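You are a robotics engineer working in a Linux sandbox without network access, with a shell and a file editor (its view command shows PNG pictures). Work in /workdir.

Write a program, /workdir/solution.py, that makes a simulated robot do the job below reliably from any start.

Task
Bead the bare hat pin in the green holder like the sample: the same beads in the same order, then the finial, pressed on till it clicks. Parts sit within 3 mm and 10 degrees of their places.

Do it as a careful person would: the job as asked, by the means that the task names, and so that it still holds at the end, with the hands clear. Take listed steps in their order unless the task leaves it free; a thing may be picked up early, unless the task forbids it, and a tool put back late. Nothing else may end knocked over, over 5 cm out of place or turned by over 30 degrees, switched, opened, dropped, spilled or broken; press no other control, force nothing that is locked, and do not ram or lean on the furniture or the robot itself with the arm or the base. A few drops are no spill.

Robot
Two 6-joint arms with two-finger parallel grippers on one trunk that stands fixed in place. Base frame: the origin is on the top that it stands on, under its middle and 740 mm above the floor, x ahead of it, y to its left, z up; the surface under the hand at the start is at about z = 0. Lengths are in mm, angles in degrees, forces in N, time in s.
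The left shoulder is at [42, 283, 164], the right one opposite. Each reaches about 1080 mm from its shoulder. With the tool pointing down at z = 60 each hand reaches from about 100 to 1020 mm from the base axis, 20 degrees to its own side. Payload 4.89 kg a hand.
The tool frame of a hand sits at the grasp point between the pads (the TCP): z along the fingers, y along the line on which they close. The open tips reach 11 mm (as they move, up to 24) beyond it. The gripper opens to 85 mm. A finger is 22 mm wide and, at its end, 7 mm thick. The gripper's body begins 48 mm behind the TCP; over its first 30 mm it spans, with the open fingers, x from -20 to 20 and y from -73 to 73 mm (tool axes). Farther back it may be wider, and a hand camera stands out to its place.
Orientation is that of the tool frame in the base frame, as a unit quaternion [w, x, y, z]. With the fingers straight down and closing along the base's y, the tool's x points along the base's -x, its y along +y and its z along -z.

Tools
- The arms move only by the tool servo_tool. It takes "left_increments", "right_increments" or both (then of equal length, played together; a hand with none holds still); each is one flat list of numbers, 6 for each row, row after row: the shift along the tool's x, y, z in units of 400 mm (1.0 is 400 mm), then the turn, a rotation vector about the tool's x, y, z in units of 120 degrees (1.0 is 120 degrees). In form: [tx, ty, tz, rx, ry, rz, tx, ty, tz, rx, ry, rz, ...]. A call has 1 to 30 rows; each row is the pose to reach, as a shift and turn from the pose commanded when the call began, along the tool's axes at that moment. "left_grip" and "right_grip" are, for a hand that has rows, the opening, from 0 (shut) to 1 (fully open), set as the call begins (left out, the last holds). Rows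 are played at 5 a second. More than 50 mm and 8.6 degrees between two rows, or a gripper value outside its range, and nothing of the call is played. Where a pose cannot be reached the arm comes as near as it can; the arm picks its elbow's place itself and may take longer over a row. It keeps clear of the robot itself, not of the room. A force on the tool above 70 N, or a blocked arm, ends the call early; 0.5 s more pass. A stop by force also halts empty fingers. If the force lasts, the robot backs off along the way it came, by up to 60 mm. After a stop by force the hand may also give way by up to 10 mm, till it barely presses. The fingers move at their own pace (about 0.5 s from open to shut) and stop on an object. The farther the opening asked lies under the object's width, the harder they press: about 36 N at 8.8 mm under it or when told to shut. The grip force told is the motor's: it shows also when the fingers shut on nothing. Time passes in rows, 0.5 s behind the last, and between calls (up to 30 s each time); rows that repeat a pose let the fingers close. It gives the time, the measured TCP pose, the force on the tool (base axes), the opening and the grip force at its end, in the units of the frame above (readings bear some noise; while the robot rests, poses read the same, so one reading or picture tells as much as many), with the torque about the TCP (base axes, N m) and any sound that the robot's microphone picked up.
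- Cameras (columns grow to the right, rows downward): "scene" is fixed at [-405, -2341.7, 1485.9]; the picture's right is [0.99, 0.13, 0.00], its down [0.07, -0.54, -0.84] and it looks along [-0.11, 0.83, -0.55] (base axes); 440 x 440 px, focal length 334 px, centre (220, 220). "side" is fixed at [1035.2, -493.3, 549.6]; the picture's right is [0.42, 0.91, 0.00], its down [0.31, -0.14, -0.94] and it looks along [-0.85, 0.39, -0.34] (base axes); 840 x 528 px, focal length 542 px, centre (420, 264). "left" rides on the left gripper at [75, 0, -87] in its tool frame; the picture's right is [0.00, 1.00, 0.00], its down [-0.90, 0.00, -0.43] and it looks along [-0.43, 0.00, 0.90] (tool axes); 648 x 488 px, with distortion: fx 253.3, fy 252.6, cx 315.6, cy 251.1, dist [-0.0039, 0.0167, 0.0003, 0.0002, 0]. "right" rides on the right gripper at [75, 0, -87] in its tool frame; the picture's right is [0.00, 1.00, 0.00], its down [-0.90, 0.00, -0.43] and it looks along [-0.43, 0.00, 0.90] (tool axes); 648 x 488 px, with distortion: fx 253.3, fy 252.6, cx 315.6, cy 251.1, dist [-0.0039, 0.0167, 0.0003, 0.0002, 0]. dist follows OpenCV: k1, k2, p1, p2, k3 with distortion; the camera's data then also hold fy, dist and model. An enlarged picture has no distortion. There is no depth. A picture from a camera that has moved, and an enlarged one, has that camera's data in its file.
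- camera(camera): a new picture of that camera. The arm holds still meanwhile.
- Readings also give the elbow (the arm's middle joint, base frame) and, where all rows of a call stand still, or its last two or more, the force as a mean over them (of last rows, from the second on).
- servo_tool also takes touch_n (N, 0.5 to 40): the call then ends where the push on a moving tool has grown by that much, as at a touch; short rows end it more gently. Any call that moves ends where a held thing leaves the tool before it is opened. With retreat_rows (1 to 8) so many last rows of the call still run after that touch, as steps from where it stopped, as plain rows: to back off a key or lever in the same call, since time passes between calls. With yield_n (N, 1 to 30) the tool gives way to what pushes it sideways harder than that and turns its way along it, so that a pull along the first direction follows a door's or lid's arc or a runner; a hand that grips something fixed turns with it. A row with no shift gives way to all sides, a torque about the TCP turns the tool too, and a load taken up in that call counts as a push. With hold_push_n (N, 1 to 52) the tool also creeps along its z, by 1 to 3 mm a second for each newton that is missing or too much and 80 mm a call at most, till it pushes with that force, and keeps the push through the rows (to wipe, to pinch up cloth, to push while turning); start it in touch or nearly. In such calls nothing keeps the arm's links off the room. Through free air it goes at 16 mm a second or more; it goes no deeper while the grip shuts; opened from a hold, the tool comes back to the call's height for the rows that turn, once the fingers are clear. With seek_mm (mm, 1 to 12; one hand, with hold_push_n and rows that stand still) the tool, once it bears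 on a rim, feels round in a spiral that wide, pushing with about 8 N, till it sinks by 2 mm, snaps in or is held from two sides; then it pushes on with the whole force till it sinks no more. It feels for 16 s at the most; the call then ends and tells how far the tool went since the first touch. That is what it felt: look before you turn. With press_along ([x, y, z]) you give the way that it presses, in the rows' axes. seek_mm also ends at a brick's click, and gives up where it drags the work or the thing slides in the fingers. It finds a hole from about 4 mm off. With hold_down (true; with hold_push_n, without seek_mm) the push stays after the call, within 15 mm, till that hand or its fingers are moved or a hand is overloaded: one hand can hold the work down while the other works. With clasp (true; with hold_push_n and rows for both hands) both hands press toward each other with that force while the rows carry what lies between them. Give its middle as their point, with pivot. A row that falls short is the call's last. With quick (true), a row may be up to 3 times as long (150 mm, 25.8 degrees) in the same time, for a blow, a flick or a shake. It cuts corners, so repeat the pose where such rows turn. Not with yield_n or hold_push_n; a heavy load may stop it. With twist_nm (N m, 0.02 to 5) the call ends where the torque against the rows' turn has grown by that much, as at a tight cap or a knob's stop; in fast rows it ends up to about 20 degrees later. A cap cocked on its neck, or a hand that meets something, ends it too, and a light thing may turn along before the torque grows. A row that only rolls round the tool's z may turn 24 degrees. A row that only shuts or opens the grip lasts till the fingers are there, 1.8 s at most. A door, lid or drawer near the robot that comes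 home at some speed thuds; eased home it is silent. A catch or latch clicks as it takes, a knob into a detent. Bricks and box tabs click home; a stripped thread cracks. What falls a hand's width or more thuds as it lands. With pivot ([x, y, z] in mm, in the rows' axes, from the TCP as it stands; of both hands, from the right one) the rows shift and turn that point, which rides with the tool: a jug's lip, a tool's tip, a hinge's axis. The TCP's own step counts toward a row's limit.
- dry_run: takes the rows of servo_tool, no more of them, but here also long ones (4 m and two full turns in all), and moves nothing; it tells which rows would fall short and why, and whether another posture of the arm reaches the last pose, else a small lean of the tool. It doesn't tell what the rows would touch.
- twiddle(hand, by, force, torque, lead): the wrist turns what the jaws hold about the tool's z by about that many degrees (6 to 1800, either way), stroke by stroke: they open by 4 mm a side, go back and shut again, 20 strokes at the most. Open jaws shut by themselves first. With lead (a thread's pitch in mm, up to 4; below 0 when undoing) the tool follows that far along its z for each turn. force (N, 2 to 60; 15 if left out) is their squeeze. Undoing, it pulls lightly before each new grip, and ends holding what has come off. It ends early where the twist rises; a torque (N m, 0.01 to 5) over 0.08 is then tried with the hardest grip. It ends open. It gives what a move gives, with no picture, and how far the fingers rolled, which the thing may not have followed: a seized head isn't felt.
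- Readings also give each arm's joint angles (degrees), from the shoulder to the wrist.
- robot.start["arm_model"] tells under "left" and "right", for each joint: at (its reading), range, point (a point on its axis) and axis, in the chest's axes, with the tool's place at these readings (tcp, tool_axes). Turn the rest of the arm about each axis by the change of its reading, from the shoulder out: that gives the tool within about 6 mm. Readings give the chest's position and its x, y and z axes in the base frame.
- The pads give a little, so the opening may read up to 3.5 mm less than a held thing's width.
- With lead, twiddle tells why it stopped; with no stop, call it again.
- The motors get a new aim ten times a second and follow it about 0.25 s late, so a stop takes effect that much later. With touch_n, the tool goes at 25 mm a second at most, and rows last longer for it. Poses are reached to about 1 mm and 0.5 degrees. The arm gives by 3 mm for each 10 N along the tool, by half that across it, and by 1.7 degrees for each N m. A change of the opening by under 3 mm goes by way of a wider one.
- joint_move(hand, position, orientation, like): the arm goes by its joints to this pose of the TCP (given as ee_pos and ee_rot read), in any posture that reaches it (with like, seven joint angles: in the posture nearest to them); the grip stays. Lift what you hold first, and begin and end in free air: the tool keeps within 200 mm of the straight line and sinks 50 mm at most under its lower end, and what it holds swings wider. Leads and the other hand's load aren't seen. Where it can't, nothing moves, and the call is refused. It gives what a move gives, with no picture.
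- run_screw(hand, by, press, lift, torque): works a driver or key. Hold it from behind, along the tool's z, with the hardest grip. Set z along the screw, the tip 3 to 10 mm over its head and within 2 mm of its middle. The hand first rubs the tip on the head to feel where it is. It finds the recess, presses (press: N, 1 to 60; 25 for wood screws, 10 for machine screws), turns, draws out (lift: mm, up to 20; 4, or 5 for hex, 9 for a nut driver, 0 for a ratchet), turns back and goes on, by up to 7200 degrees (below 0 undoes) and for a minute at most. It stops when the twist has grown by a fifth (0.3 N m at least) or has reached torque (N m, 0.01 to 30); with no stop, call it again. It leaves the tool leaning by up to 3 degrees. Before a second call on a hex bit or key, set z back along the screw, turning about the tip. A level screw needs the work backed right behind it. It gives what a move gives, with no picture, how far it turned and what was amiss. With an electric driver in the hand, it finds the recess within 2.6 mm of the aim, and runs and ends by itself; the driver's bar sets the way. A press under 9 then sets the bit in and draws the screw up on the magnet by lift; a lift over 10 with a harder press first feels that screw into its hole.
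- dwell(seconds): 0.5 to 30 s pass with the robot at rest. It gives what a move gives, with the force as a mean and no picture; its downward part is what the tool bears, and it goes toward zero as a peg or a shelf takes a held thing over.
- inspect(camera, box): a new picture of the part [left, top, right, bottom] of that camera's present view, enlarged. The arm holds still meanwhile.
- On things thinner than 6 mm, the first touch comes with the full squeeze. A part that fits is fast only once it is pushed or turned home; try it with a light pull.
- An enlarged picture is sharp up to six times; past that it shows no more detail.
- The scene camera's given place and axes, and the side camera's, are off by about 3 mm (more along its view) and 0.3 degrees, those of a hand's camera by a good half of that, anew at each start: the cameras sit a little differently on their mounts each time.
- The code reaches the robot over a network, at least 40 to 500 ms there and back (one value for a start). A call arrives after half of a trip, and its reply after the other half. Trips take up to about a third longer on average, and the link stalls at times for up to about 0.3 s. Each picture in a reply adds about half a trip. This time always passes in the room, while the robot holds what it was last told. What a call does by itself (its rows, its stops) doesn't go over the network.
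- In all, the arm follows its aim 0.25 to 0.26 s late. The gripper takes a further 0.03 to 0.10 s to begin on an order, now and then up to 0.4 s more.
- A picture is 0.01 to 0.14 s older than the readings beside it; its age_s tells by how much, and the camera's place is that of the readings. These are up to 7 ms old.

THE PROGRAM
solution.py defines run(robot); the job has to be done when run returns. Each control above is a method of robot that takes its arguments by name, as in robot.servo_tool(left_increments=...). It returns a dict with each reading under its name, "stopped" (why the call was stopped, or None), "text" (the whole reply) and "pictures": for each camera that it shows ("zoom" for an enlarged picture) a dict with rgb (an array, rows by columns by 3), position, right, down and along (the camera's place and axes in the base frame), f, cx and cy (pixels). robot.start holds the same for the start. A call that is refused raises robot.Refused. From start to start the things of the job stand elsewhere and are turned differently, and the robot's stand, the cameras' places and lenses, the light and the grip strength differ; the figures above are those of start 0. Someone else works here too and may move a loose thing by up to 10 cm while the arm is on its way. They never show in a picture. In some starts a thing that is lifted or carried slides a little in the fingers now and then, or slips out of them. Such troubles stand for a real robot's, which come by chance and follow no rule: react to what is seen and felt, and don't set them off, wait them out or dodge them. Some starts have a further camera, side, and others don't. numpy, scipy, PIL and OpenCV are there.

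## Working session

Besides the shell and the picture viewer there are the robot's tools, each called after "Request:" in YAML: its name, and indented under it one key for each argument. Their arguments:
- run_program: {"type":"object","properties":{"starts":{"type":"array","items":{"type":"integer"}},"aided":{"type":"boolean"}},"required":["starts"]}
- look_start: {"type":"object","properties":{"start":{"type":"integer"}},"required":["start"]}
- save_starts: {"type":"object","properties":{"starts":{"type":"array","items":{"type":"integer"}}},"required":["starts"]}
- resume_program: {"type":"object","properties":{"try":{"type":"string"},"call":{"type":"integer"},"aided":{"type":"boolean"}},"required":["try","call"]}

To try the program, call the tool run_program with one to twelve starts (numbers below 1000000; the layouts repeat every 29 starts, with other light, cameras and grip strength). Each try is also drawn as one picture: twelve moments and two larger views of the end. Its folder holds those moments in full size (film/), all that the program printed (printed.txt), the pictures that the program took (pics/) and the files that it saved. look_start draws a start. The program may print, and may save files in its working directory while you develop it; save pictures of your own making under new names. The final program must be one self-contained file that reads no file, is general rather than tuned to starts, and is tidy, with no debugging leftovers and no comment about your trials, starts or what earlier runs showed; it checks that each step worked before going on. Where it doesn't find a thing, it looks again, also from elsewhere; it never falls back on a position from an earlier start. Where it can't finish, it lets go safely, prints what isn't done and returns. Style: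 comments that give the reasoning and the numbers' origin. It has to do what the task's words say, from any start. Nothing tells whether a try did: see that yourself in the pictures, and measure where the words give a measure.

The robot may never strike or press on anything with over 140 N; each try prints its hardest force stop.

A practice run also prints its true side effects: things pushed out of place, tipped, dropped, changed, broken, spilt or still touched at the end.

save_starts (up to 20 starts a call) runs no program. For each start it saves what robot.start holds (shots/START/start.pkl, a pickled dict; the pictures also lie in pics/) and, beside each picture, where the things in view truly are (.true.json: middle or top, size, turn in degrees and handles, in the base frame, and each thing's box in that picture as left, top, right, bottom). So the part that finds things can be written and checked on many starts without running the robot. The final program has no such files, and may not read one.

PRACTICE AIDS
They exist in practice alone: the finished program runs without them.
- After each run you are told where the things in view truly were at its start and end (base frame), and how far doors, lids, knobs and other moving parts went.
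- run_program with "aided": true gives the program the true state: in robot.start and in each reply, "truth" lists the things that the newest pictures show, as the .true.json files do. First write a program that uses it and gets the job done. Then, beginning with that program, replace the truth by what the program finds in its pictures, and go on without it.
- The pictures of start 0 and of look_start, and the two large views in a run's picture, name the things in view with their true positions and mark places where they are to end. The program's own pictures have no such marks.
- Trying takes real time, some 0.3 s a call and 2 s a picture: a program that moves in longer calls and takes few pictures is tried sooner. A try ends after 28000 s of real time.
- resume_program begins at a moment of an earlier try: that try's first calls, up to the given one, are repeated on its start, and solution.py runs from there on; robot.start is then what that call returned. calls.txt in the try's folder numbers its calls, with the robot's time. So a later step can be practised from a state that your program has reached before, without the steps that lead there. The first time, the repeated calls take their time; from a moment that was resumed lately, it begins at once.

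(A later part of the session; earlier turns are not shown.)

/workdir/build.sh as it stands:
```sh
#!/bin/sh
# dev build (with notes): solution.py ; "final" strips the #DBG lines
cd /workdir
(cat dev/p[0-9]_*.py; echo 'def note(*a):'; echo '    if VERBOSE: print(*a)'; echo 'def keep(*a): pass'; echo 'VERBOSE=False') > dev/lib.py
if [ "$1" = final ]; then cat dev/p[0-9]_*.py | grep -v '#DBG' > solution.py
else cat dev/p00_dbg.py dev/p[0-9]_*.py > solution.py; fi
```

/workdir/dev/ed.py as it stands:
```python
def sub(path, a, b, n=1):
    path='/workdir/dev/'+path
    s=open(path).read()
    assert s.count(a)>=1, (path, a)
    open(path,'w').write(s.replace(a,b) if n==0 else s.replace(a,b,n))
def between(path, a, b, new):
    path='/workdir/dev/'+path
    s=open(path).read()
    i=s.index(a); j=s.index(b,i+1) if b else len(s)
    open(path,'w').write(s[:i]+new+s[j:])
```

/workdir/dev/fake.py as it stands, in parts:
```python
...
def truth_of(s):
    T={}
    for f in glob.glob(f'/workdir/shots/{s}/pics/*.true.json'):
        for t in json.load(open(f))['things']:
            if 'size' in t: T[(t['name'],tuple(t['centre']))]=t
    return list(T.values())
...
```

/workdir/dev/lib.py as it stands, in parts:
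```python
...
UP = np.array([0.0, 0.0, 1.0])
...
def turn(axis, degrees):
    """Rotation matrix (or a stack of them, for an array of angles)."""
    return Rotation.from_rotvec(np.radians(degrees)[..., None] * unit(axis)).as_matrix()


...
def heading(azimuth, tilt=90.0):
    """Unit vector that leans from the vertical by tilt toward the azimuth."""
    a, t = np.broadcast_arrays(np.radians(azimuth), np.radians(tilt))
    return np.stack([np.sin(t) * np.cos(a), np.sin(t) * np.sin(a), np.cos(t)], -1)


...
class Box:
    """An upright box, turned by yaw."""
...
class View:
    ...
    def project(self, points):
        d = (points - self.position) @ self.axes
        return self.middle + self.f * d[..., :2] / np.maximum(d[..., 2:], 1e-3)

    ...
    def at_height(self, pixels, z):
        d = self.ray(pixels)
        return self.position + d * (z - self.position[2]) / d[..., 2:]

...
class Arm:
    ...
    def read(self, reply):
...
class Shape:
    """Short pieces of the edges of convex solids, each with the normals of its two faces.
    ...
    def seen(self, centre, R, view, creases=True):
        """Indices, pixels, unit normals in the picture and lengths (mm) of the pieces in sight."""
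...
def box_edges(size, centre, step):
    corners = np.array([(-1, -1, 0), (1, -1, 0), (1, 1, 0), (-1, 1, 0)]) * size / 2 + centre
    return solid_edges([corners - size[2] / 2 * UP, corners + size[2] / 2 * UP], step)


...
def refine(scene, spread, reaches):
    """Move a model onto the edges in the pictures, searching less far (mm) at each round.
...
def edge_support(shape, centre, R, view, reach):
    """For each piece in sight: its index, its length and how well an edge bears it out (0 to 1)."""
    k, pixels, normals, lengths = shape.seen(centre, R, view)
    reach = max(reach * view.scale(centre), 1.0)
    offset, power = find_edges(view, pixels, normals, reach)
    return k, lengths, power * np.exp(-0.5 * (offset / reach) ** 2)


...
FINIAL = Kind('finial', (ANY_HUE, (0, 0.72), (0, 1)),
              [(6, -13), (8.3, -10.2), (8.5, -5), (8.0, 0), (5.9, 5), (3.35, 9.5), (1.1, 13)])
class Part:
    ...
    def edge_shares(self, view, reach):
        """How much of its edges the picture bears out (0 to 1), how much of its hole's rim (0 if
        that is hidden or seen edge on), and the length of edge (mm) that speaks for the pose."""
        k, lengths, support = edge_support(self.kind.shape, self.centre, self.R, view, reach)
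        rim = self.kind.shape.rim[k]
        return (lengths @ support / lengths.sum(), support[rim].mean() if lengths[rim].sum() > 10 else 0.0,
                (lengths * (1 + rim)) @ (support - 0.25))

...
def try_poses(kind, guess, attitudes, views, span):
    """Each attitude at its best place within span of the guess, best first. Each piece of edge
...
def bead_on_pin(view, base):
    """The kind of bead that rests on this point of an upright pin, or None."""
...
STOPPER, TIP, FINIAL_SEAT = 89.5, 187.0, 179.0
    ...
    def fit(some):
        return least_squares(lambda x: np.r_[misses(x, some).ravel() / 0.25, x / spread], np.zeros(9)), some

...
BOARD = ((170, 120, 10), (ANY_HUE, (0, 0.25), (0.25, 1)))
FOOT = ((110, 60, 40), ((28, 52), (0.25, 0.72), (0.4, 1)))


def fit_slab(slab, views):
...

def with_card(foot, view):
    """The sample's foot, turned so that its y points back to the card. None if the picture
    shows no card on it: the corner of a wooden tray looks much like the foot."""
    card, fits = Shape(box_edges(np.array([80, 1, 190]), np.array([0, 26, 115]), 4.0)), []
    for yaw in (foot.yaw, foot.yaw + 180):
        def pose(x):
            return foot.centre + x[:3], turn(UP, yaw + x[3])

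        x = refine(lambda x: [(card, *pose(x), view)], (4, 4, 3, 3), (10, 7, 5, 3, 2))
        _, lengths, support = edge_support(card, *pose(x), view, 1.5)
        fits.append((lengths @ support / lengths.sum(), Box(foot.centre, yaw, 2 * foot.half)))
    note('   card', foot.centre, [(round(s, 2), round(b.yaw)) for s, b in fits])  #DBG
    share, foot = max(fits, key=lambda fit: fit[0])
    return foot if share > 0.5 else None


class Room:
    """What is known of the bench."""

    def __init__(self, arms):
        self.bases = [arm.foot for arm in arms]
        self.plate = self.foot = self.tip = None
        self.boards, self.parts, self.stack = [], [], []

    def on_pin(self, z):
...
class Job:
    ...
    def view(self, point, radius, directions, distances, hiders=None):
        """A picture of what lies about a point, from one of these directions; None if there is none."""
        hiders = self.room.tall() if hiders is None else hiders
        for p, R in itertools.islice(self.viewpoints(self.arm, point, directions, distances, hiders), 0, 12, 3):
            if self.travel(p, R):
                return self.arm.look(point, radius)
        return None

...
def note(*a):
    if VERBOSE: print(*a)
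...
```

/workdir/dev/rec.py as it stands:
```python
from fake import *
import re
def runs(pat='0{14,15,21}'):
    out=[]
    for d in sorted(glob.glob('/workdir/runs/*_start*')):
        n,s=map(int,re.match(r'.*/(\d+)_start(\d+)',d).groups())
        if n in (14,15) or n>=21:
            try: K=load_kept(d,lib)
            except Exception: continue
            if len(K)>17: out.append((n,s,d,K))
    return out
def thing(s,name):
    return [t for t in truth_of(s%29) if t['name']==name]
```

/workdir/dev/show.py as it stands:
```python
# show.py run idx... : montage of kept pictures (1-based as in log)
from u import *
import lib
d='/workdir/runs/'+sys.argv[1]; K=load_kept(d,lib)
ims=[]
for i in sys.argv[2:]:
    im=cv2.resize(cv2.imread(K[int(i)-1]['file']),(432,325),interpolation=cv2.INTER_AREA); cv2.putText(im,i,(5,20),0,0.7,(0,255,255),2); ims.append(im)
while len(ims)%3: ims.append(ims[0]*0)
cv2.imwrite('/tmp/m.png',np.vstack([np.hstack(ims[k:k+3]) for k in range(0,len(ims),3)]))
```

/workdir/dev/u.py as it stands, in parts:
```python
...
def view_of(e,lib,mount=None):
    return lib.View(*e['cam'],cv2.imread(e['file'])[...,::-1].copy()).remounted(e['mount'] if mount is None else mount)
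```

```bash
cd /workdir; grep -v 'play \|  tip\|spot' runs/021_start75/log.txt | head -70; cat runs/021_start75/printed.txt; ls runs/021_start75
```

```text
[8 7s]    slab (90, 60, 8) [347.79 -60.66   4.  ] 91 0.47
[8 12s]    slab (110, 60, 40) [537.14 -68.14  20.  ] 99 0.5
[9 12s]    card [537.14 -68.14  20.  ] [(np.float64(0.43), 99), (np.float64(0.88), 279)]
[9 16s]    slab (170, 120, 10) [336.87 139.41   5.  ] 90 0.76
[9 16s]    slab (170, 120, 10) [ 365.04 -298.15    5.  ] 104 0.71
[17 20s] calibrated [-0.24  1.51  4.99 -0.15 -0.02  0.11  2.75 -0.51 -0.13] [0.09 0.08 0.05 0.08 0.04 0.09 0.23 0.25]
[18 35s]    on pin 89.5 [0.29 0.   0.   0.   0.   0.   0.24 0.  ]
[18 35s]    on pin 99.5 [0.55 0.22 0.   0.   0.   0.   0.   0.  ]
[18 35s]    on pin 109.5 [0.  0.4 0.  0.  0.  0.  0.  0. ]
[18 35s]    on pin 129.5 [0.   0.   0.32 0.   0.   0.   0.   0.  ]
[18 35s]    on pin 147.5 [0.   0.   0.   0.39 0.   0.   0.   0.  ]
[18 35s]    on pin 163.5 [0.  0.  0.  0.  0.4 0.  0.  0. ]
[18 35s]    on pin 177.5 [0. 0. 0. 0. 0. 0. 0. 0.]
[18 35s] sample ['gold wheel bead', 'gold wheel bead', 'teal barrel bead', 'white round bead', 'pink cube bead', 'purple faceted bead']
[19 35s]    on pin 89.5 [0.26 0.   0.   0.   0.   0.   0.18 0.  ]
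[19 35s]    on pin 99.5 [0.54 0.22 0.   0.   0.   0.   0.   0.  ]
[19 35s]    on pin 109.5 [0.   0.46 0.   0.   0.   0.   0.   0.  ]
[19 35s]    on pin 129.5 [0.   0.   0.31 0.   0.   0.   0.   0.  ]
[19 35s]    on pin 147.5 [0.  0.  0.  0.5 0.  0.  0.  0. ]
[19 35s]    on pin 163.5 [0.   0.   0.   0.   0.36 0.   0.   0.  ]
[19 35s]    on pin 177.5 [0. 0. 0. 0. 0. 0. 0. 0.]
[19 35s] sample ['gold wheel bead', 'gold wheel bead', 'teal barrel bead', 'white round bead', 'pink cube bead', 'purple faceted bead']
[20 36s]    measure gold wheel bead 1 [431.1  -43.67   6.96] 0 [0.81 0.87 0.89]
[21 38s]    measure gold wheel bead 2 [431.52 -42.62   5.18] 1 [0.84 0.86 0.66]
[21 39s] grasp right gold wheel bead 0.84 z [ 0.  0. -1.] y [-1.   -0.07  0.  ] at [ 0.    0.   20.48] 27.4
[22 39s]    confirm [-0.15  0.01  0.  ] [0.86 0.88] 0.91
[22 39s]    gripped 17.2 [-0.17  0.5  -0.76] [0.1 0.7 0.1]
[23 41s]    in hand [-0.25 -0.07 -0.72] free [-1.62 -0.09  1.22] tilt 1.9 edges 0.77 tip [-0.06  0.31  0.  ] 0.85 lowest 124.0
[23 41s]    lowered True [  0.62   0.01 -67.97] of 68.0 [-0.2  0.4 -0.3] 17.2
[24 41s]    on pin 89.3679082503304 [0.76 0.   0.   0.   0.   0.   0.   0.  ]
[25 42s]    measure gold wheel bead 1 [ 448.15 -347.72    9.08] 70 [0.69 0.   0.63]
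[26 44s]    measure gold wheel bead 2 [ 449.88 -347.38    9.04] 57 [0.76 0.85 0.79]
[26 44s] grasp right gold wheel bead 2.43 z [ 0.27 -0.05 -0.96] y [ 0.13 -0.99  0.09] at [-7.5  -0.   18.48] 27.4
[27 44s]    confirm [-0.25 -0.36  0.  ] [0.79 0.84] 0.8
[27 44s]    gripped 17.8 [-0.45  0.83 -0.06] [0.5 0.4 0. ]
[28 45s]    in hand [ 0.24 -0.02  0.04] free [-0.67 -0.02  1.23] tilt 3.0 edges 0.77 tip [ 0.41 -0.33  0.  ] 0.86 lowest 105.5
[28 46s]    lowered True [  0.06   0.68 -86.15] of 86.5 [ 0.  -0.2  1.8] 17.2
[29 46s]    on pin 99.3679082503304 [0.69 0.   0.   0.   0.   0.   0.   0.  ]
[30 47s]    measure teal barrel bead 1 [ 226.11 -107.86   10.77] 0 [0.88 0.87 0.98]
[31 47s]    measure teal barrel bead 2 [ 226.   -107.37    9.95] 0 [0.92 0.88 0.79]
[31 48s] grasp right teal barrel bead 0.11 z [ 0.  0. -1.] y [-0.86 -0.5   0.  ] at [ 0.   0.  16.5] 26.9
[32 48s]    confirm [ 0.17 -0.04  0.  ] [0.9  0.91] 0.98
[32 48s]    gripped 15.5 [-0.37  0.31 -0.04] [-0.3  0.5 -0.2]
[33 49s]    in hand [-0.68  0.02 -3.52] free [-1.64  0.03 -2.33] tilt 0.4 edges 0.83 tip [0.1  0.03 0.  ] 0.88 lowest 125.0
[33 49s]    lowered True [  0.54   0.96 -71.1 ] of 72.0 [-0.1  0.5  0.5] 15.5
[34 49s]    on pin 109.3679082503304 [0.   0.61 0.   0.   0.   0.   0.   0.  ]
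[35 50s]    measure white round bead 1 [454.16 -93.11   9.5 ] 1 [0.78 0.86 0.96]
[36 51s]    measure white round bead 2 [453.87 -92.78   8.93] 0 [0.76 0.88 0.96]
[36 53s] grasp right white round bead 0.1 z [ 0.  0. -1.] y [-0.71 -0.71  0.  ] at [ 0.    0.   16.38] 30.1
[37 53s]    confirm [-0.07  0.09  0.  ] [0.76 0.9 ] 0.98
[37 53s]    gripped 20.2 [ 0.1   0.69 -0.  ] [-0.7 -1.   0.6]
[38 54s]    in hand [-0.33 -0.01 -1.48] free [-1.2  -0.02 -0.33] tilt 6.9 edges 0.59 tip [0.12 0.16 0.  ] 0.81 lowest 139.5
[39 55s]    in hand [-0.06  0.04 -0.33] free [-0.4   0.06  0.12] tilt 0.7 edges 0.61 tip [-0.12  0.28  0.  ] 0.83 lowest 139.5
[39 55s]    lowered True [ 0.97  1.75 -9.33] of 56.5 [ 0.7  0.4 -0.9] 19.9
[40 55s]    on pin 129.3679082503304 [0.   0.   0.54 0.   0.   0.   0.   0.  ]
[41 57s]    measure pink cube bead 1 [274.27 -70.35   8.88] 1 [0.78 0.84 0.96]
[42 60s]    measure pink cube bead 2 [274.05 -70.61   8.12] 1 [0.77 0.84 0.94]
[42 61s] grasp right pink cube bead 0.37 z [ 0.  0. -1.] y [-0.06  1.    0.  ] at [ 0.    0.   17.52] 26.0
[43 61s]    confirm [ 0.22 -0.27  0.  ] [0.79 0.91] 0.96
[43 61s]    gripped 16.1 [1.03 0.58 1.56] [ 0.  -1.3  0.5]
[43 66s] TROUBLE the pink cube bead cannot be brought over the pin as it is held
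[43 66s]    put down [260.   -80.     8.33] [ 0.8  -0.17 -0.31]
[44 68s]    measure pink cube bead 1 [260.47 -81.42   8.4 ] 2 [0.81 0.78 0.94]
[45 71s]    measure pink cube bead 2 [260.66 -81.26   7.85] 0 [0.81 0.85 0.94]
[45 72s] grasp right pink cube bead 0.13 z [ 0.  0. -1.] y [-0.05  1.    0.  ] at [ 0.    0.   17.52] 26.0
[46 72s]    confirm [ 0.01 -0.23  0.  ] [0.79 0.9 ] 0.94
[46 72s]    gripped 16.2 [ 0.43 -0.12  0.13] [-0.1 -0.2 -0.4]
[47 73s]    in hand [0.19 0.02 1.12] free [-0.04  0.02  1.47] tilt 1.9 edges 0.82 tip [ 0.31 -0.15  0.  ] 0.84 lowest 156.5
[47 73s]    lowered True [  0.49  -0.66 -37.73] of 38.5 [-0.5  1.8  0.5] 16.0
[48 73s]    on pin 147.3679082503304 [0.   0.   0.   0.77 0.   0.   0.   0.  ]
calls.txt
film
film.png
kept.pkl
log.txt
pics
printed.txt
solution.py
```

```bash
cd /workdir/dev; python3 show.py 021_start75 9 18 19; python3 -c "
from fake import *
for t in truth_of(17): print(t['name'],t['centre'],t['size'],t.get('yaw'))"
```

```text
gold wheel bead [431.0, -42.0, 5.0] [18.0, 18.0, 10.0] 109.0
teal barrel bead [226.0, -106.0, 10.0] [17.0, 17.0, 20.0] -14.0
white round bead [454.0, -92.0, 9.0] [20.0, 20.0, 18.0] -177.0
pink cube bead [273.0, -69.0, 8.0] [16.0, 16.0, 16.0] -87.0
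purple faceted bead [455.0, 56.0, 7.0] [22.0, 19.0, 14.0] 94.0
gold wheel bead [450.0, -346.0, 9.0] [18.0, 18.0, 10.0] -112.0
pin finial [221.0, 171.0, 13.0] [17.0, 17.0, 26.0] -115.0
sample hat pin [547.0, -65.0, 115.0] [110.0, 60.0, 230.0] -79.0
red round bead [403.0, -316.0, 19.0] [20.0, 20.0, 18.0] -76.0
bare hat pin [350.0, -60.0, 100.0] [14.0, 14.0, 175.0] -90.0
bead board [340.0, 140.0, 8.0] [170.0, 120.0, 16.0] -90.0
blue cube bead [310.0, 140.0, 18.0] [16.0, 16.0, 16.0] -90.0
orange barrel bead [338.0, -304.0, 20.0] [17.0, 17.0, 20.0] -76.0
bead board [367.0, -296.0, 8.0] [170.0, 120.0, 16.0] -76.0
```

View /tmp/m.png

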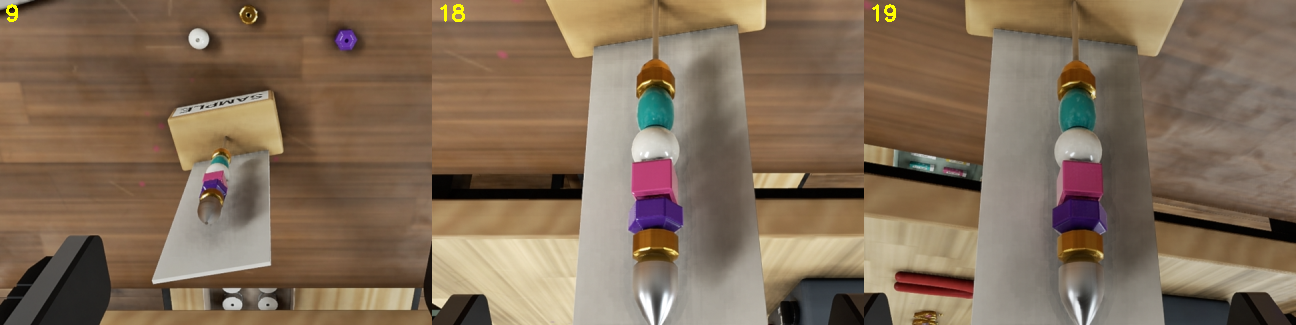

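```bash
cd /workdir/dev; cat > ev_sample.py <<'E'
from rec import *
from lib import *
rng=np.random.default_rng(0)
def sample_pin(view, xy):
    centre = np.r_[xy, FINIAL_SEAT + FINIAL.height / 2]
    for span in (14.0, 3.0):
        finial = try_poses(FINIAL, centre, [np.eye(3)], [view], span)[0]
        centre = view.at_height(view.project(finial.centre), centre[2])
    return centre[:2], finial.edge_shares(view, 0.6)[0]
for n,s,d,K in runs():
    L=open(d+'/log.txt').read()
    idx=[int(m) for m in re.findall(r'\[(\d+) \d+s\] sample ',L)]
    t=np.array(thing(s,'sample hat pin')[0]['centre'][:2])
    for i in idx:
        v=view_of(K[i-1],lib)
        o=f'{n} {s} {i}'
        for rep in range(2):
            g=t+heading(rng.uniform(0,360))[:2]*rng.uniform(5,13)
            xy,sh=sample_pin(v,g)
            beads,z=[],STOPPER
            while (kind := bead_on_pin(v, np.r_[xy, z])) is not None:
                beads.append(kind); z+=kind.height
            o+=f' | {xy-t} {sh:.2f} '+''.join(k.name[0:2] for k in beads)
        print(o,flush=True)
E
OMP_NUM_THREADS=1 python3 ev_sample.py
```

```text
14 0 25 | [-0.91 -0.94] 0.70 gotewhpipugo | [-0.4  -0.86] 0.78 gotewhpipugo
14 0 26 | [-0.67 -0.46] 0.78 gotewhpipugo | [-0.28 -0.65] 0.64 gotewhpipugo
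14 1 17 | [ 2.23 -1.27] 0.79 gotewhpipugo | [ 1.81 -1.  ] 0.83 gotewhpipugo
14 1 18 | [ 2.94 -0.33] 0.75 gotewhpipugo | [ 4.13 -0.42] 0.71 gotewhpipugo
14 4 17 | [-7.94 -2.34] 0.72 ortewhpipu | [-8.66 -2.28] 0.70 ortewhpipu
14 4 18 | [-4.39 -3.28] 0.59 gotewhpipugo | [-8.72 -6.07] 0.62 ortewhpipu
15 31 17 | [-9.43 -2.39] 0.63 ortewhpipu | [-7.41 -1.9 ] 0.64 ortewhpipu
15 31 18 | [-19.48 -13.58] 0.58  | [-20.06 -13.84] 0.63 
15 32 17 | [-6.17  1.13] 0.62 gogotewhpipu | [-22.66   5.84] 0.57 
15 32 18 | [-5.96 -0.92] 0.60 ortewhpipu | [-21.59  -6.82] 0.56 
15 35 17 | [-5.32  3.09] 0.64 gogotewhpipu | [-18.85  11.02] 0.57 
15 35 18 | [5.09 0.86] 0.64 gotewhpipugo | [3.3  0.81] 0.57 gotewhpipugo
15 36 17 | [ 3.27 -2.62] 0.68 gotewhpipugo | [ 1.58 -2.3 ] 0.75 gotewhpipugo
15 36 18 | [ 2.26 -0.99] 0.59 gotewhpipugo | [-2.51 -0.81] 0.70 gotewhpipugo
15 39 17 | [ 0.56 -0.94] 0.66 gotewhpipugo | [-0.84  0.12] 0.83 gotewhpipugo
15 39 18 | [0.96 0.44] 0.78 gotewhpipugo | [0.76 0.22] 0.78 gotewhpipugo
15 44 17 | [-3.12  9.9 ] 0.00  | [ 3.91 11.91] 0.00 
15 44 18 | [-15.39  14.22] 0.00  | [-20.99  -1.52] 0.00 
15 47 17 | [-57.93   2.15] 0.10  | [-60.86   1.98] 0.06 
15 47 18 | [-46.19 -27.08] 0.15  | [-46.86 -26.7 ] 0.13 
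15 47 19 | [ 0.44 -9.65] 0.01  | [-11.1   -2.75] 0.01 
15 47 20 | [-30.15  38.56] 0.01  | [ 10.49 -29.2 ] 0.22 
15 47 21 | [-0.83 17.73] 0.27  | [12.12 -6.97] 0.02 
15 50 17 | [-8.71  2.08] 0.62 gogotewhpipu | [-3.36  0.71] 0.61 gotewhpipugo
15 50 18 | [-11.54  -1.97] 0.66 ortewhpipu | [-5.17 -0.08] 0.59 gotewhpipugo
15 51 17 | [ 0.91 -1.77] 0.68 gotewhpipugo | [ 1.17 -2.44] 0.67 gotewhpipugo
15 51 18 | [ 2.   -0.69] 0.70 gotewhpipugo | [ 2.53 -0.94] 0.70 gotewhpipugo
15 53 17 | [3.91 3.34] 0.63 gotewhpipugo | [-7.13 -3.08] 0.75 
15 53 18 | [1.88 2.5 ] 0.71 gotewhpipugo | [1.96 2.53] 0.70 gotewhpipugo
15 57 17 | [-23.95   3.5 ] 0.64  | [-25.4    4.19] 0.61 
15 57 18 | [-22.79  -9.41] 0.64  | [-6.87 -1.3 ] 0.58 gogotewhpipu
21 60 18 | [-8.47 -2.06] 0.65  | [-8.86 -2.19] 0.60 
21 60 19 | [2.16 1.12] 0.73 gotewhpipugo | [2.52 1.17] 0.73 gotewhpipugo
21 61 18 | [1.74 0.26] 0.76 gotewhpipugo | [1.79 0.34] 0.75 gotewhpipugo
21 61 19 | [1.44 1.09] 0.82 gotewhpipugo | [1.94 1.09] 0.84 gotewhpipugo
21 63 18 | [ 0.35 -1.57] 0.84 gotewhpipugo | [ 0.62 -1.8 ] 0.82 gotewhpipugo
21 63 19 | [ 1.49 -1.48] 0.69 gotewhpipugo | [ 0.31 -1.3 ] 0.77 gotewhpipugo
21 66 18 | [ 0.4  -2.46] 0.74 gotewhpipugo | [ 0.22 -2.15] 0.84 gotewhpipugo
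21 66 19 | [ 0.9  -1.68] 0.72 gotewhpipugo | [ 0.02 -1.61] 0.77 gotewhpipugo
21 67 42 | [-0.92  0.75] 0.82 gotewhpipugo | [0.06 0.91] 0.68 gotewhpipugo
21 67 43 | [1.03 1.46] 0.75 gotewhpipugo | [0.27 1.18] 0.74 gotewhpipugo
21 69 18 | [-23.05  -2.97] 0.57  | [-1.78  0.37] 0.54 gotewhpipugo
21 69 19 | [2.6  0.64] 0.67 gotewhpipugo | [2.92 1.15] 0.65 gotewhpipugo
21 70 18 | [ 0.66 -1.61] 0.62 gotewhpipugo | [ 0.38 -1.46] 0.70 gotewhpipugo
21 70 19 | [ 0.71 -1.01] 0.61 gotewhpipugo | [ 1.2  -0.86] 0.59 gotewhpipugo
21 71 18 | [ 0.64 -2.79] 0.78 gotewhpipugo | [ 0.66 -2.45] 0.78 gotewhpipugo
21 71 19 | [ 0.65 -2.11] 0.69 gotewhpipugo | [-9.66  1.93] 0.73 
21 73 18 | [-22.81  11.35] 0.64  | [-23.42  11.95] 0.63 
21 73 19 | [-7.67 -0.16] 0.70 ortewhpipu | [-6.82 -0.07] 0.74 ortewhpipu
21 75 18 | [ 1.23 -1.54] 0.66 gotewhpipugo | [-8.4 -1.1] 0.59 ortewhpipu
21 75 19 | [-23.65 -12.73] 0.56  | [-23.49 -12.54] 0.56 
21 76 18 | [ 2.64 -0.79] 0.67 gotewhpipugo | [ 2.43 -0.49] 0.60 gotewhpipugo
21 76 19 | [2.81 0.57] 0.70 gotewhpipugo | [ 1.73 -0.29] 0.79 gotewhpipugo
21 78 18 | [-9.22 -2.98] 0.62 ortewhpipu | [ 1.11 -0.19] 0.62 gotewhpipugo
21 78 19 | [-2.17 -1.67] 0.73 gotewhpipugo | [-2.63 -1.96] 0.71 gotewhpipugo
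```

```bash
cd /workdir/dev; cat > ev_card.py <<'E'
from rec import *
from lib import *
rng=np.random.default_rng(0)
card=Shape(box_edges(np.array([80, 1, 190]), np.array([0, 26, 115]), 4.0))
for n,s,d,K in runs():
    if n<21: continue
    L=open(d+'/log.txt').read()
    i=int(re.findall(r'\[(\d+) \d+s\]    card ',L)[-1])
    T=thing(s,'sample hat pin')[0]; t=np.r_[T['centre'][:2],20.]
    mount=K[i+9]['mount']
    v=view_of(K[i-1],lib,mount)
    o=f'{n} {s} {i} yaw {T["yaw"]}'
    for rep in range(3):
        g=t+heading(rng.uniform(0,360))*rng.uniform(5,13); yaw=T['yaw']+rng.uniform(-4,4)
        def pose(x): return g+[x[0],x[1],x[3]], turn(UP,yaw+x[2])
        x=refine(lambda x:[(card,*pose(x),v)],(6,6,3,0.01),(12,10,7,5,3,2,1.5))
        _, lengths, support = edge_support(card, *pose(x), v, 1.5)
        o+=f' | {((pose(x)[0]-t)@turn(UP,T["yaw"]))[:2]} {yaw+x[2]-T["yaw"]:.1f} {lengths@support/lengths.sum():.2f}'
    print(o,flush=True)
E
OMP_NUM_THREADS=1 python3 ev_card.py
```

```text
21 60 9 yaw -67.0 | [-1.04 -1.37] -2.5 0.82 | [2.09 6.85] 2.8 0.39 | [-0.99 -1.38] -2.4 0.82
21 61 9 yaw -90.0 | [-2.61  9.9 ] -11.0 0.55 | [ 0.03 -0.19] -0.4 0.87 | [-16.47   0.11] 0.5 0.50
21 63 9 yaw -113.0 | [-0.29 -1.55] -3.3 0.82 | [-14.65   0.67] -0.4 0.51 | [ 1.89 -0.11] -1.8 0.83
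21 66 9 yaw -116.0 | [3.15 7.65] 1.5 0.37 | [ 0.87 -1.16] -1.4 0.79 | [ 2.06 -1.11] -1.2 0.83
21 67 33 yaw -68.0 | [-0.42 -4.3 ] 1.1 0.88 | [-0.48 -1.28] -1.1 0.88 | [-0.45 -4.2 ] 1.0 0.89
21 69 9 yaw -69.0 | [-1.53 -0.74] -3.4 0.76 | [1.29 9.66] -0.2 0.45 | [-15.98   0.42] -0.5 0.47
21 70 9 yaw -124.0 | [-0.8  -4.97] -0.6 0.87 | [ 0.87 -1.84] -1.0 0.83 | [-0.8  -4.96] -0.7 0.87
21 71 9 yaw -124.0 | [ 2.12 -0.92] -1.1 0.85 | [-14.92  -0.33] -0.2 0.48 | [-14.29  -0.77] 0.8 0.49
21 73 9 yaw -100.0 | [-2.11 -1.36] -2.8 0.82 | [-0.23 -0.47] -1.2 0.82 | [-0.23 -0.42] -1.2 0.82
21 75 9 yaw -79.0 | [ 0.45 -1.52] -3.0 0.82 | [ 0.43 -1.51] -3.0 0.82 | [ 0.44 -1.41] -3.1 0.82
21 76 9 yaw -89.0 | [-2.06  1.59] -6.9 0.71 | [ 1.07 -0.66] -1.5 0.83 | [-13.41   5.65] 0.8 0.41
21 78 9 yaw -63.0 | [-0.59 -2.47] -3.2 0.74 | [16.73 -1.49] -0.7 0.43 | [-0.52 -2.48] -3.1 0.75
```

```bash
cd /workdir/dev; cat > ev_card2.py <<'E'
from rec import *
from lib import *
ims=[]
for n,s,d,K in runs():
    if n<21 or s not in (70,75,63,78): continue
    L=open(d+'/log.txt').read()
    i=int(re.findall(r'\[(\d+) \d+s\]    card ',L)[-1])
    T=thing(s,'sample hat pin')[0]; t=np.r_[T['centre'][:2],20.]
    v=view_of(K[i-1],lib,K[i+9]['mount'])
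    im=cv2.resize(bgr(v),None,fx=3,fy=3,interpolation=cv2.INTER_CUBIC)
    for sh in (Shape(box_edges(np.array([80, 3, 190]), np.array([0, 26, 115]), 4.0)),Shape(box_edges(np.array([110,60,40]),np.zeros(3),4.0))):
        k,px,nn,ll=sh.seen(t,turn(UP,T['yaw']),v)
        for p in px: cv2.circle(im,tuple(np.round(p*3+1).astype(int)),1,(0,0,255),-1)
    c=(v.project(t+[0,0,100])*3).astype(int)
    im=cv2.getRectSubPix(im,(750,950),(float(c[0]),float(c[1]+60)))
    ims.append(cv2.resize(im,None,fx=0.66,fy=0.66,interpolation=cv2.INTER_AREA))
cv2.imwrite('/tmp/m.png',np.hstack(ims))
E
OMP_NUM_THREADS=1 python3 ev_card2.py
```

```text
(no output)
```

View /tmp/m.png

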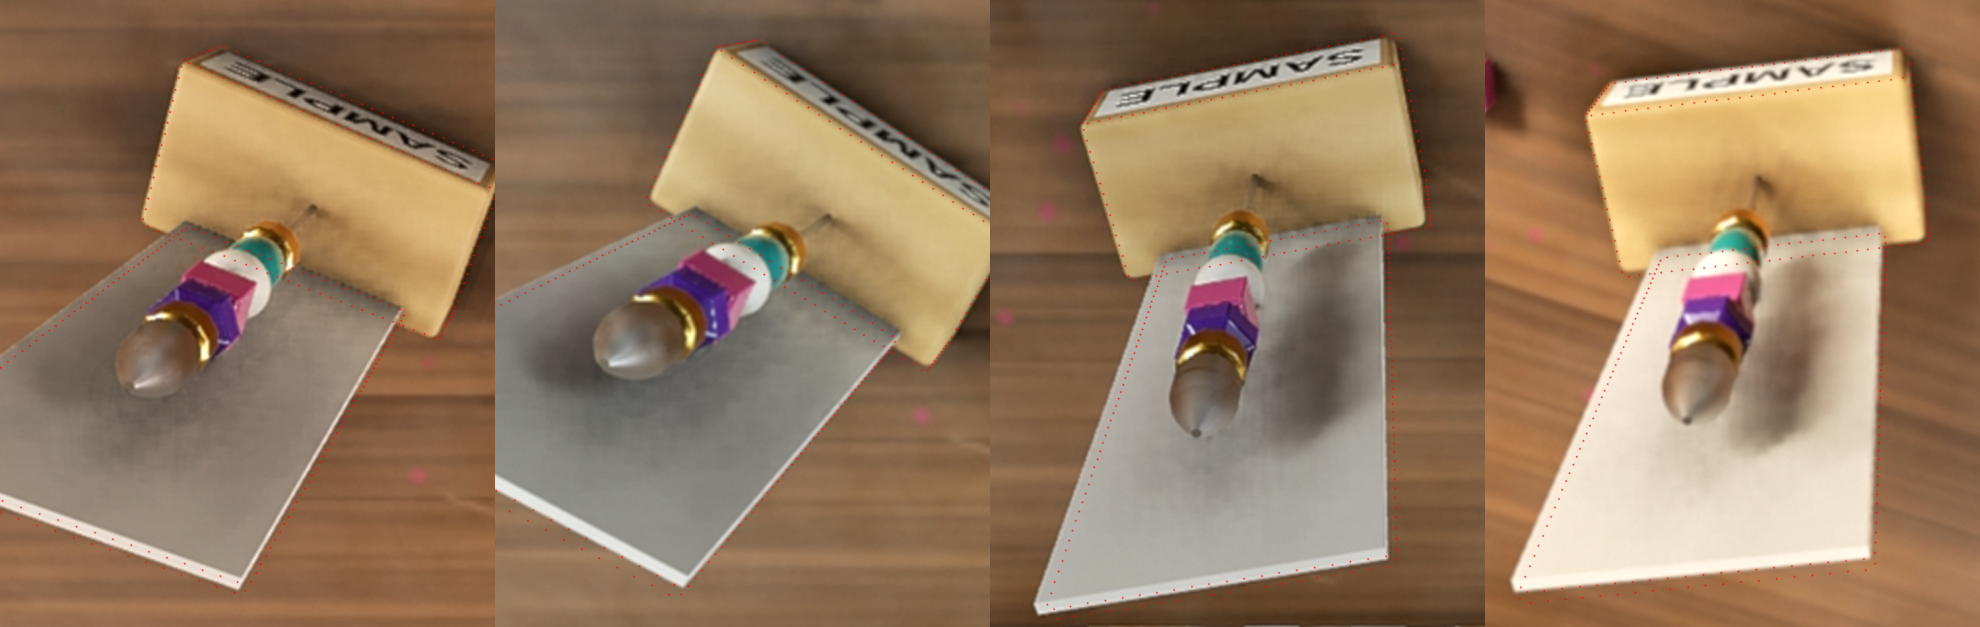

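```bash
cd /workdir/dev; python3 - <<'E'
from ed import *
between('p4_room.py','def with_card(foot, view):','class Room:','''def with_card(foot, view):
    """The sample's foot as a picture of it and its card shows it, turned so that its y points
    back to the card. None if there is no card: a wooden tray's corner looks much like the foot."""
    shapes = [Shape(box_edges(np.array(size), np.array(at), 4.0)) for size, at in ((FOOT[0], (0, 0, 0)), CARD)]
    fits = []
    # The card hides one long rim of the foot, so that the first guess may be 10 mm off.
    for yaw, dx, dy in itertools.product((foot.yaw, foot.yaw + 180), (0, -9, 9), (0, -9, 9)):
        def pose(x):
            return foot.centre + foot.R @ [dx + x[0], dy + x[1], 0], turn(UP, yaw + x[2])

        x = refine(lambda x: [(shape, *pose(x), view) for shape in shapes], (5, 5, 3), (8, 6, 4, 3, 2))
        shares = [lengths @ support / lengths.sum()
                  for _, lengths, support in (edge_support(shape, *pose(x), view, 1.5) for shape in shapes)]
        fits.append((shares, Box(pose(x)[0], yaw + x[2], FOOT[0])))
    shares, foot = max(fits, key=lambda fit: sum(fit[0]))
    note('   card', foot.centre, round(foot.yaw), np.round(shares, 2))  #DBG
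    return foot if shares[1] > 0.62 else None       # the card shows 0.8 of its edges, other things up to 0.5


''')
sub('p4_room.py',"""FOOT = ((110, 60, 40), ((28, 52), (0.25, 0.72), (0.4, 1)))
""","""FOOT = ((110, 60, 40), ((28, 52), (0.25, 0.72), (0.4, 1)))
CARD = ((80, 3, 190), (0, 26, 115))     # behind the sample: its size, and its middle from the foot's
""")
E
../build.sh; cat > ev_card.py <<'E'
from rec import *
from lib import *
import time
rng=np.random.default_rng(0)
lib.VERBOSE=True
for n,s,d,K in runs():
    if n<21: continue
    L=open(d+'/log.txt').read()
    i=int(re.findall(r'\[(\d+) \d+s\]    card ',L)[-1])
    T=thing(s,'sample hat pin')[0]; t=np.r_[T['centre'][:2],20.]
    for mount in (np.zeros(6),K[i+9]['mount'],K[i+9]['mount']):
        v=view_of(K[i-1],lib,mount)
        g=t+heading(rng.uniform(0,360))*rng.uniform(5,14); yaw=T['yaw']+rng.uniform(-5,5)+180*rng.integers(2)
        t0=time.time(); f=with_card(Box(g,yaw,FOOT[0]),v)
        print(n,s,f and ((f.centre-t)@turn(UP,T["yaw"]))[:2], f and round((f.yaw-T['yaw']+180)%360-180,1), round(time.time()-t0,1))
    g=t+heading(rng.uniform(0,360))*60
    print('   false',with_card(Box(g,rng.uniform(0,180),FOOT[0]),v))
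E
OMP_NUM_THREADS=1 python3 ev_card.py | paste - - 
```

```text
   card [ 507.96 -201.62   20.  ] -67 [0.68 0.92]	21 60 [-0.22 -2.12] 0.3 1.1
   card [ 507.96 -201.81   20.  ] -67 [0.67 0.93]	21 60 [-0.05 -2.2 ] 0.0 1.1
   card [ 508.02 -201.74   20.  ] -67 [0.68 0.92]	21 60 [-0.09 -2.11] -0.1 1.2
   card [ 572.02 -197.95   20.  ] 159 [0.29 0.39]	   false None
   card [ 418.4  -198.04   20.  ] 270 [0.73 0.93]	21 61 [-0.96 -0.6 ] 0.1 1.1
   card [ 417.18 -197.91   20.  ] -90 [0.72 0.94]	21 61 [-1.09 -1.82] 0.2 1.1
   card [ 417.19 -197.94   20.  ] -90 [0.71 0.94]	21 61 [-1.06 -1.81] 0.3 1.1
   card [ 370.88 -243.01   20.  ] 292 [0.28 0.31]	   false None
   card [503.66 -89.73  20.  ] -114 [0.7  0.94]	21 63 [ 0.66 -2.26] -0.6 1.1
   card [504.23 -90.31  20.  ] 246 [0.73 0.93]	21 63 [ 0.97 -1.51] -0.9 1.0
   card [504.22 -90.3   20.  ] -114 [0.73 0.93]	21 63 [ 0.97 -1.53] -0.9 1.0
   card [455.01 -97.55  20.  ] 339 [0.28 0.29]	   false None
   card [ 405.49 -165.2    20.  ] -116 [0.76 0.91]	21 66 [ 1.74 -0.83] -0.3 1.1
   card [ 404.06 -163.88   20.  ] 244 [0.71 0.93]	21 66 [ 1.19 -2.7 ] -0.2 1.1
   card [ 404.06 -163.92   20.  ] -116 [0.71 0.94]	21 66 [ 1.21 -2.68] -0.2 1.1
   card [ 457.63 -121.77   20.  ] 149 [0.28 0.32]	   false None
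   card [ 411.57 -224.45   20.  ] -65 [0.68 0.82]	21 67 [ 0.06 -3.72] 2.7 1.1
   card [ 411.86 -222.71   20.  ] -68 [0.71 0.94]	21 67 [-1.44 -2.8 ] -0.2 1.1
   card [ 413.05 -221.67   20.  ] 290 [0.72 0.78]	21 67 [-1.97 -1.31] -2.1 1.1
   card [ 425.16 -177.55   20.  ] 195 [0.36 0.26]	   false None
   card [ 513.18 -112.58   20.  ] -70 [0.67 0.87]	21 69 [-1.62 -0.26] -0.9 1.1
   card [ 512.18 -114.03   20.  ] 290 [0.66 0.88]	21 69 [-0.62 -1.71] -0.8 1.1
   card [ 512.17 -114.03   20.  ] -70 [0.66 0.88]	21 69 [-0.63 -1.72] -0.8 1.0
   card [ 571.52 -133.68   20.  ] 90 [0.28 0.4 ]	   false None
   card [539.98 -85.76  20.  ] 236 [0.76 0.77]	21 70 [ 1.76 -1.25] -0.3 1.1
   card [539.29 -83.1   20.  ] 236 [0.75 0.92]	21 70 [-0.06 -3.31] -0.1 1.1
   card [539.12 -82.99  20.  ] -124 [0.73 0.92]	21 70 [-0.06 -3.51] 0.0 1.1
   card [ 519.53 -132.47   20.  ] 348 [0.25 0.21]	   false None
   card [438.87 -65.19  20.  ] 236 [0.77 0.85]	21 71 [ 0.52 -2.22] -0.3 1.1
   card [438.3  -65.53  20.  ] -124 [0.74 0.92]	21 71 [ 1.12 -2.5 ] -0.3 1.0
   card [438.31 -65.52  20.  ] 236 [0.74 0.92]	21 71 [ 1.11 -2.5 ] -0.3 1.1
   card [ 500.54 -103.54   20.  ] 320 [0.36 0.29]	   false None
   card [379.1  -88.07  20.  ] -100 [0.65 0.95]	21 73 [-0.76 -1.04] -0.3 1.1
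   card [378.26 -87.64  20.  ] 260 [0.65 0.95]	21 73 [-1.04 -1.95] -0.3 1.1
   card [378.26 -87.64  20.  ] -100 [0.65 0.95]	21 73 [-1.03 -1.95] -0.3 1.1
   card [440.05 -63.36  20.  ] 129 [0.27 0.32]	   false None
   card [543.7  -66.46  20.  ] 281 [0.83 0.78]	21 75 [ 0.8  -3.52] -0.2 1.1
   card [545.2  -66.95  20.  ] 281 [0.73 0.94]	21 75 [ 1.57 -2.14] -0.3 1.1
   card [545.2  -66.95  20.  ] -79 [0.73 0.94]	21 75 [ 1.57 -2.13] -0.3 1.1
   card [491.82 -99.66  20.  ] 229 [0.26 0.29]	   false None
   card [283.69 -36.03  20.  ] -89 [0.71 0.93]	21 76 [-1.04 -4.29] -0.1 1.0
   card [285.91 -37.34  20.  ] -90 [0.67 0.94]	21 76 [ 0.3 -2.1] -0.5 1.1
   card [285.91 -37.33  20.  ] -90 [0.67 0.94]	21 76 [ 0.29 -2.1 ] -0.6 1.1
   card [299.8  -86.61  20.  ] 292 [0.32 0.29]	   false None
   card [500.13 -36.14  20.  ] -64 [0.67 0.81]	21 78 [ 0.16 -2.19] -0.9 1.1
   card [499.34 -36.84  20.  ] 296 [0.65 0.82]	21 78 [ 0.43 -3.21] -0.8 1.1
   card [499.42 -36.83  20.  ] -64 [0.65 0.82]	21 78 [ 0.46 -3.13] -0.8 1.1
   card [463.9  -11.51  20.  ] 148 [0.23 0.41]	   false None
```

```bash
cd /workdir/dev; cat > ev_card3.py <<'E'
from rec import *
from lib import *
D=[]
for n,s,d,K in runs():
    if n<21: continue
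    L=open(d+'/log.txt').read()
    i=int(re.findall(r'\[(\d+) \d+s\]    card ',L)[-1])
    T=thing(s,'sample hat pin')[0]; t=np.r_[T['centre'][:2],20.]
    v=view_of(K[i-1],lib,K[i+9]['mount'])
    o=f'{s}'
    for size,at in ((FOOT[0],(0,0,0)),CARD):
        sh=Shape(box_edges(np.array(size),np.array(at),4.0))
        R=turn(UP,T['yaw'])
        def pose(x): return t+R@[x[0],x[1],0],turn(UP,T['yaw']+x[2])
        x=refine(lambda x:[(sh,*pose(x),v)],(5,5,3),(4,3,2,1.5,1))
        _,l,su=edge_support(sh,*pose(x),v,1.5)
        o+=f'  {x} {l@su/l.sum():.2f}'
    tip=re.findall(r'slab \(90, 60, 8\) (\[.*?\])',L)[-1]
    print(o)
E
OMP_NUM_THREADS=1 python3 ev_card3.py
```

```text
60  [-0.12  1.    0.42] 0.78  [-0.7  -0.53 -2.06] 0.77
61  [-0.97  1.36  0.34] 0.82  [-1.1  -1.86  0.26] 0.94
63  [ 0.71  0.86 -0.46] 0.81  [ 1.22 -1.58 -0.68] 0.93
66  [ 0.63 -0.05  0.21] 0.79  [ 1.16  0.1  -1.33] 0.67
67  [-1.27  0.4  -0.06] 0.79  [ 0.21  0.15 -0.55] 0.77
69  [-0.82 -0.9  -0.19] 0.70  [-0.4  -1.75 -0.55] 0.88
70  [-0.65 -0.64  0.19] 0.79  [-0.91 -1.51 -2.63] 0.75
71  [ 0.69  0.35 -0.19] 0.79  [ 0.25 -0.74 -2.84] 0.75
73  [-1.58 -0.67 -0.08] 0.76  [-0.98 -1.93 -0.25] 0.95
75  [ 1.38 -0.55 -1.3 ] 0.77  [ 1.57 -2.24 -0.32] 0.94
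76  [-0.06 -1.17 -0.09] 0.68  [-0.56 -0.58 -2.87] 0.77
78  [ 0.15 -0.24 -0.38] 0.69  [-0.26 -1.6  -2.89] 0.71
```

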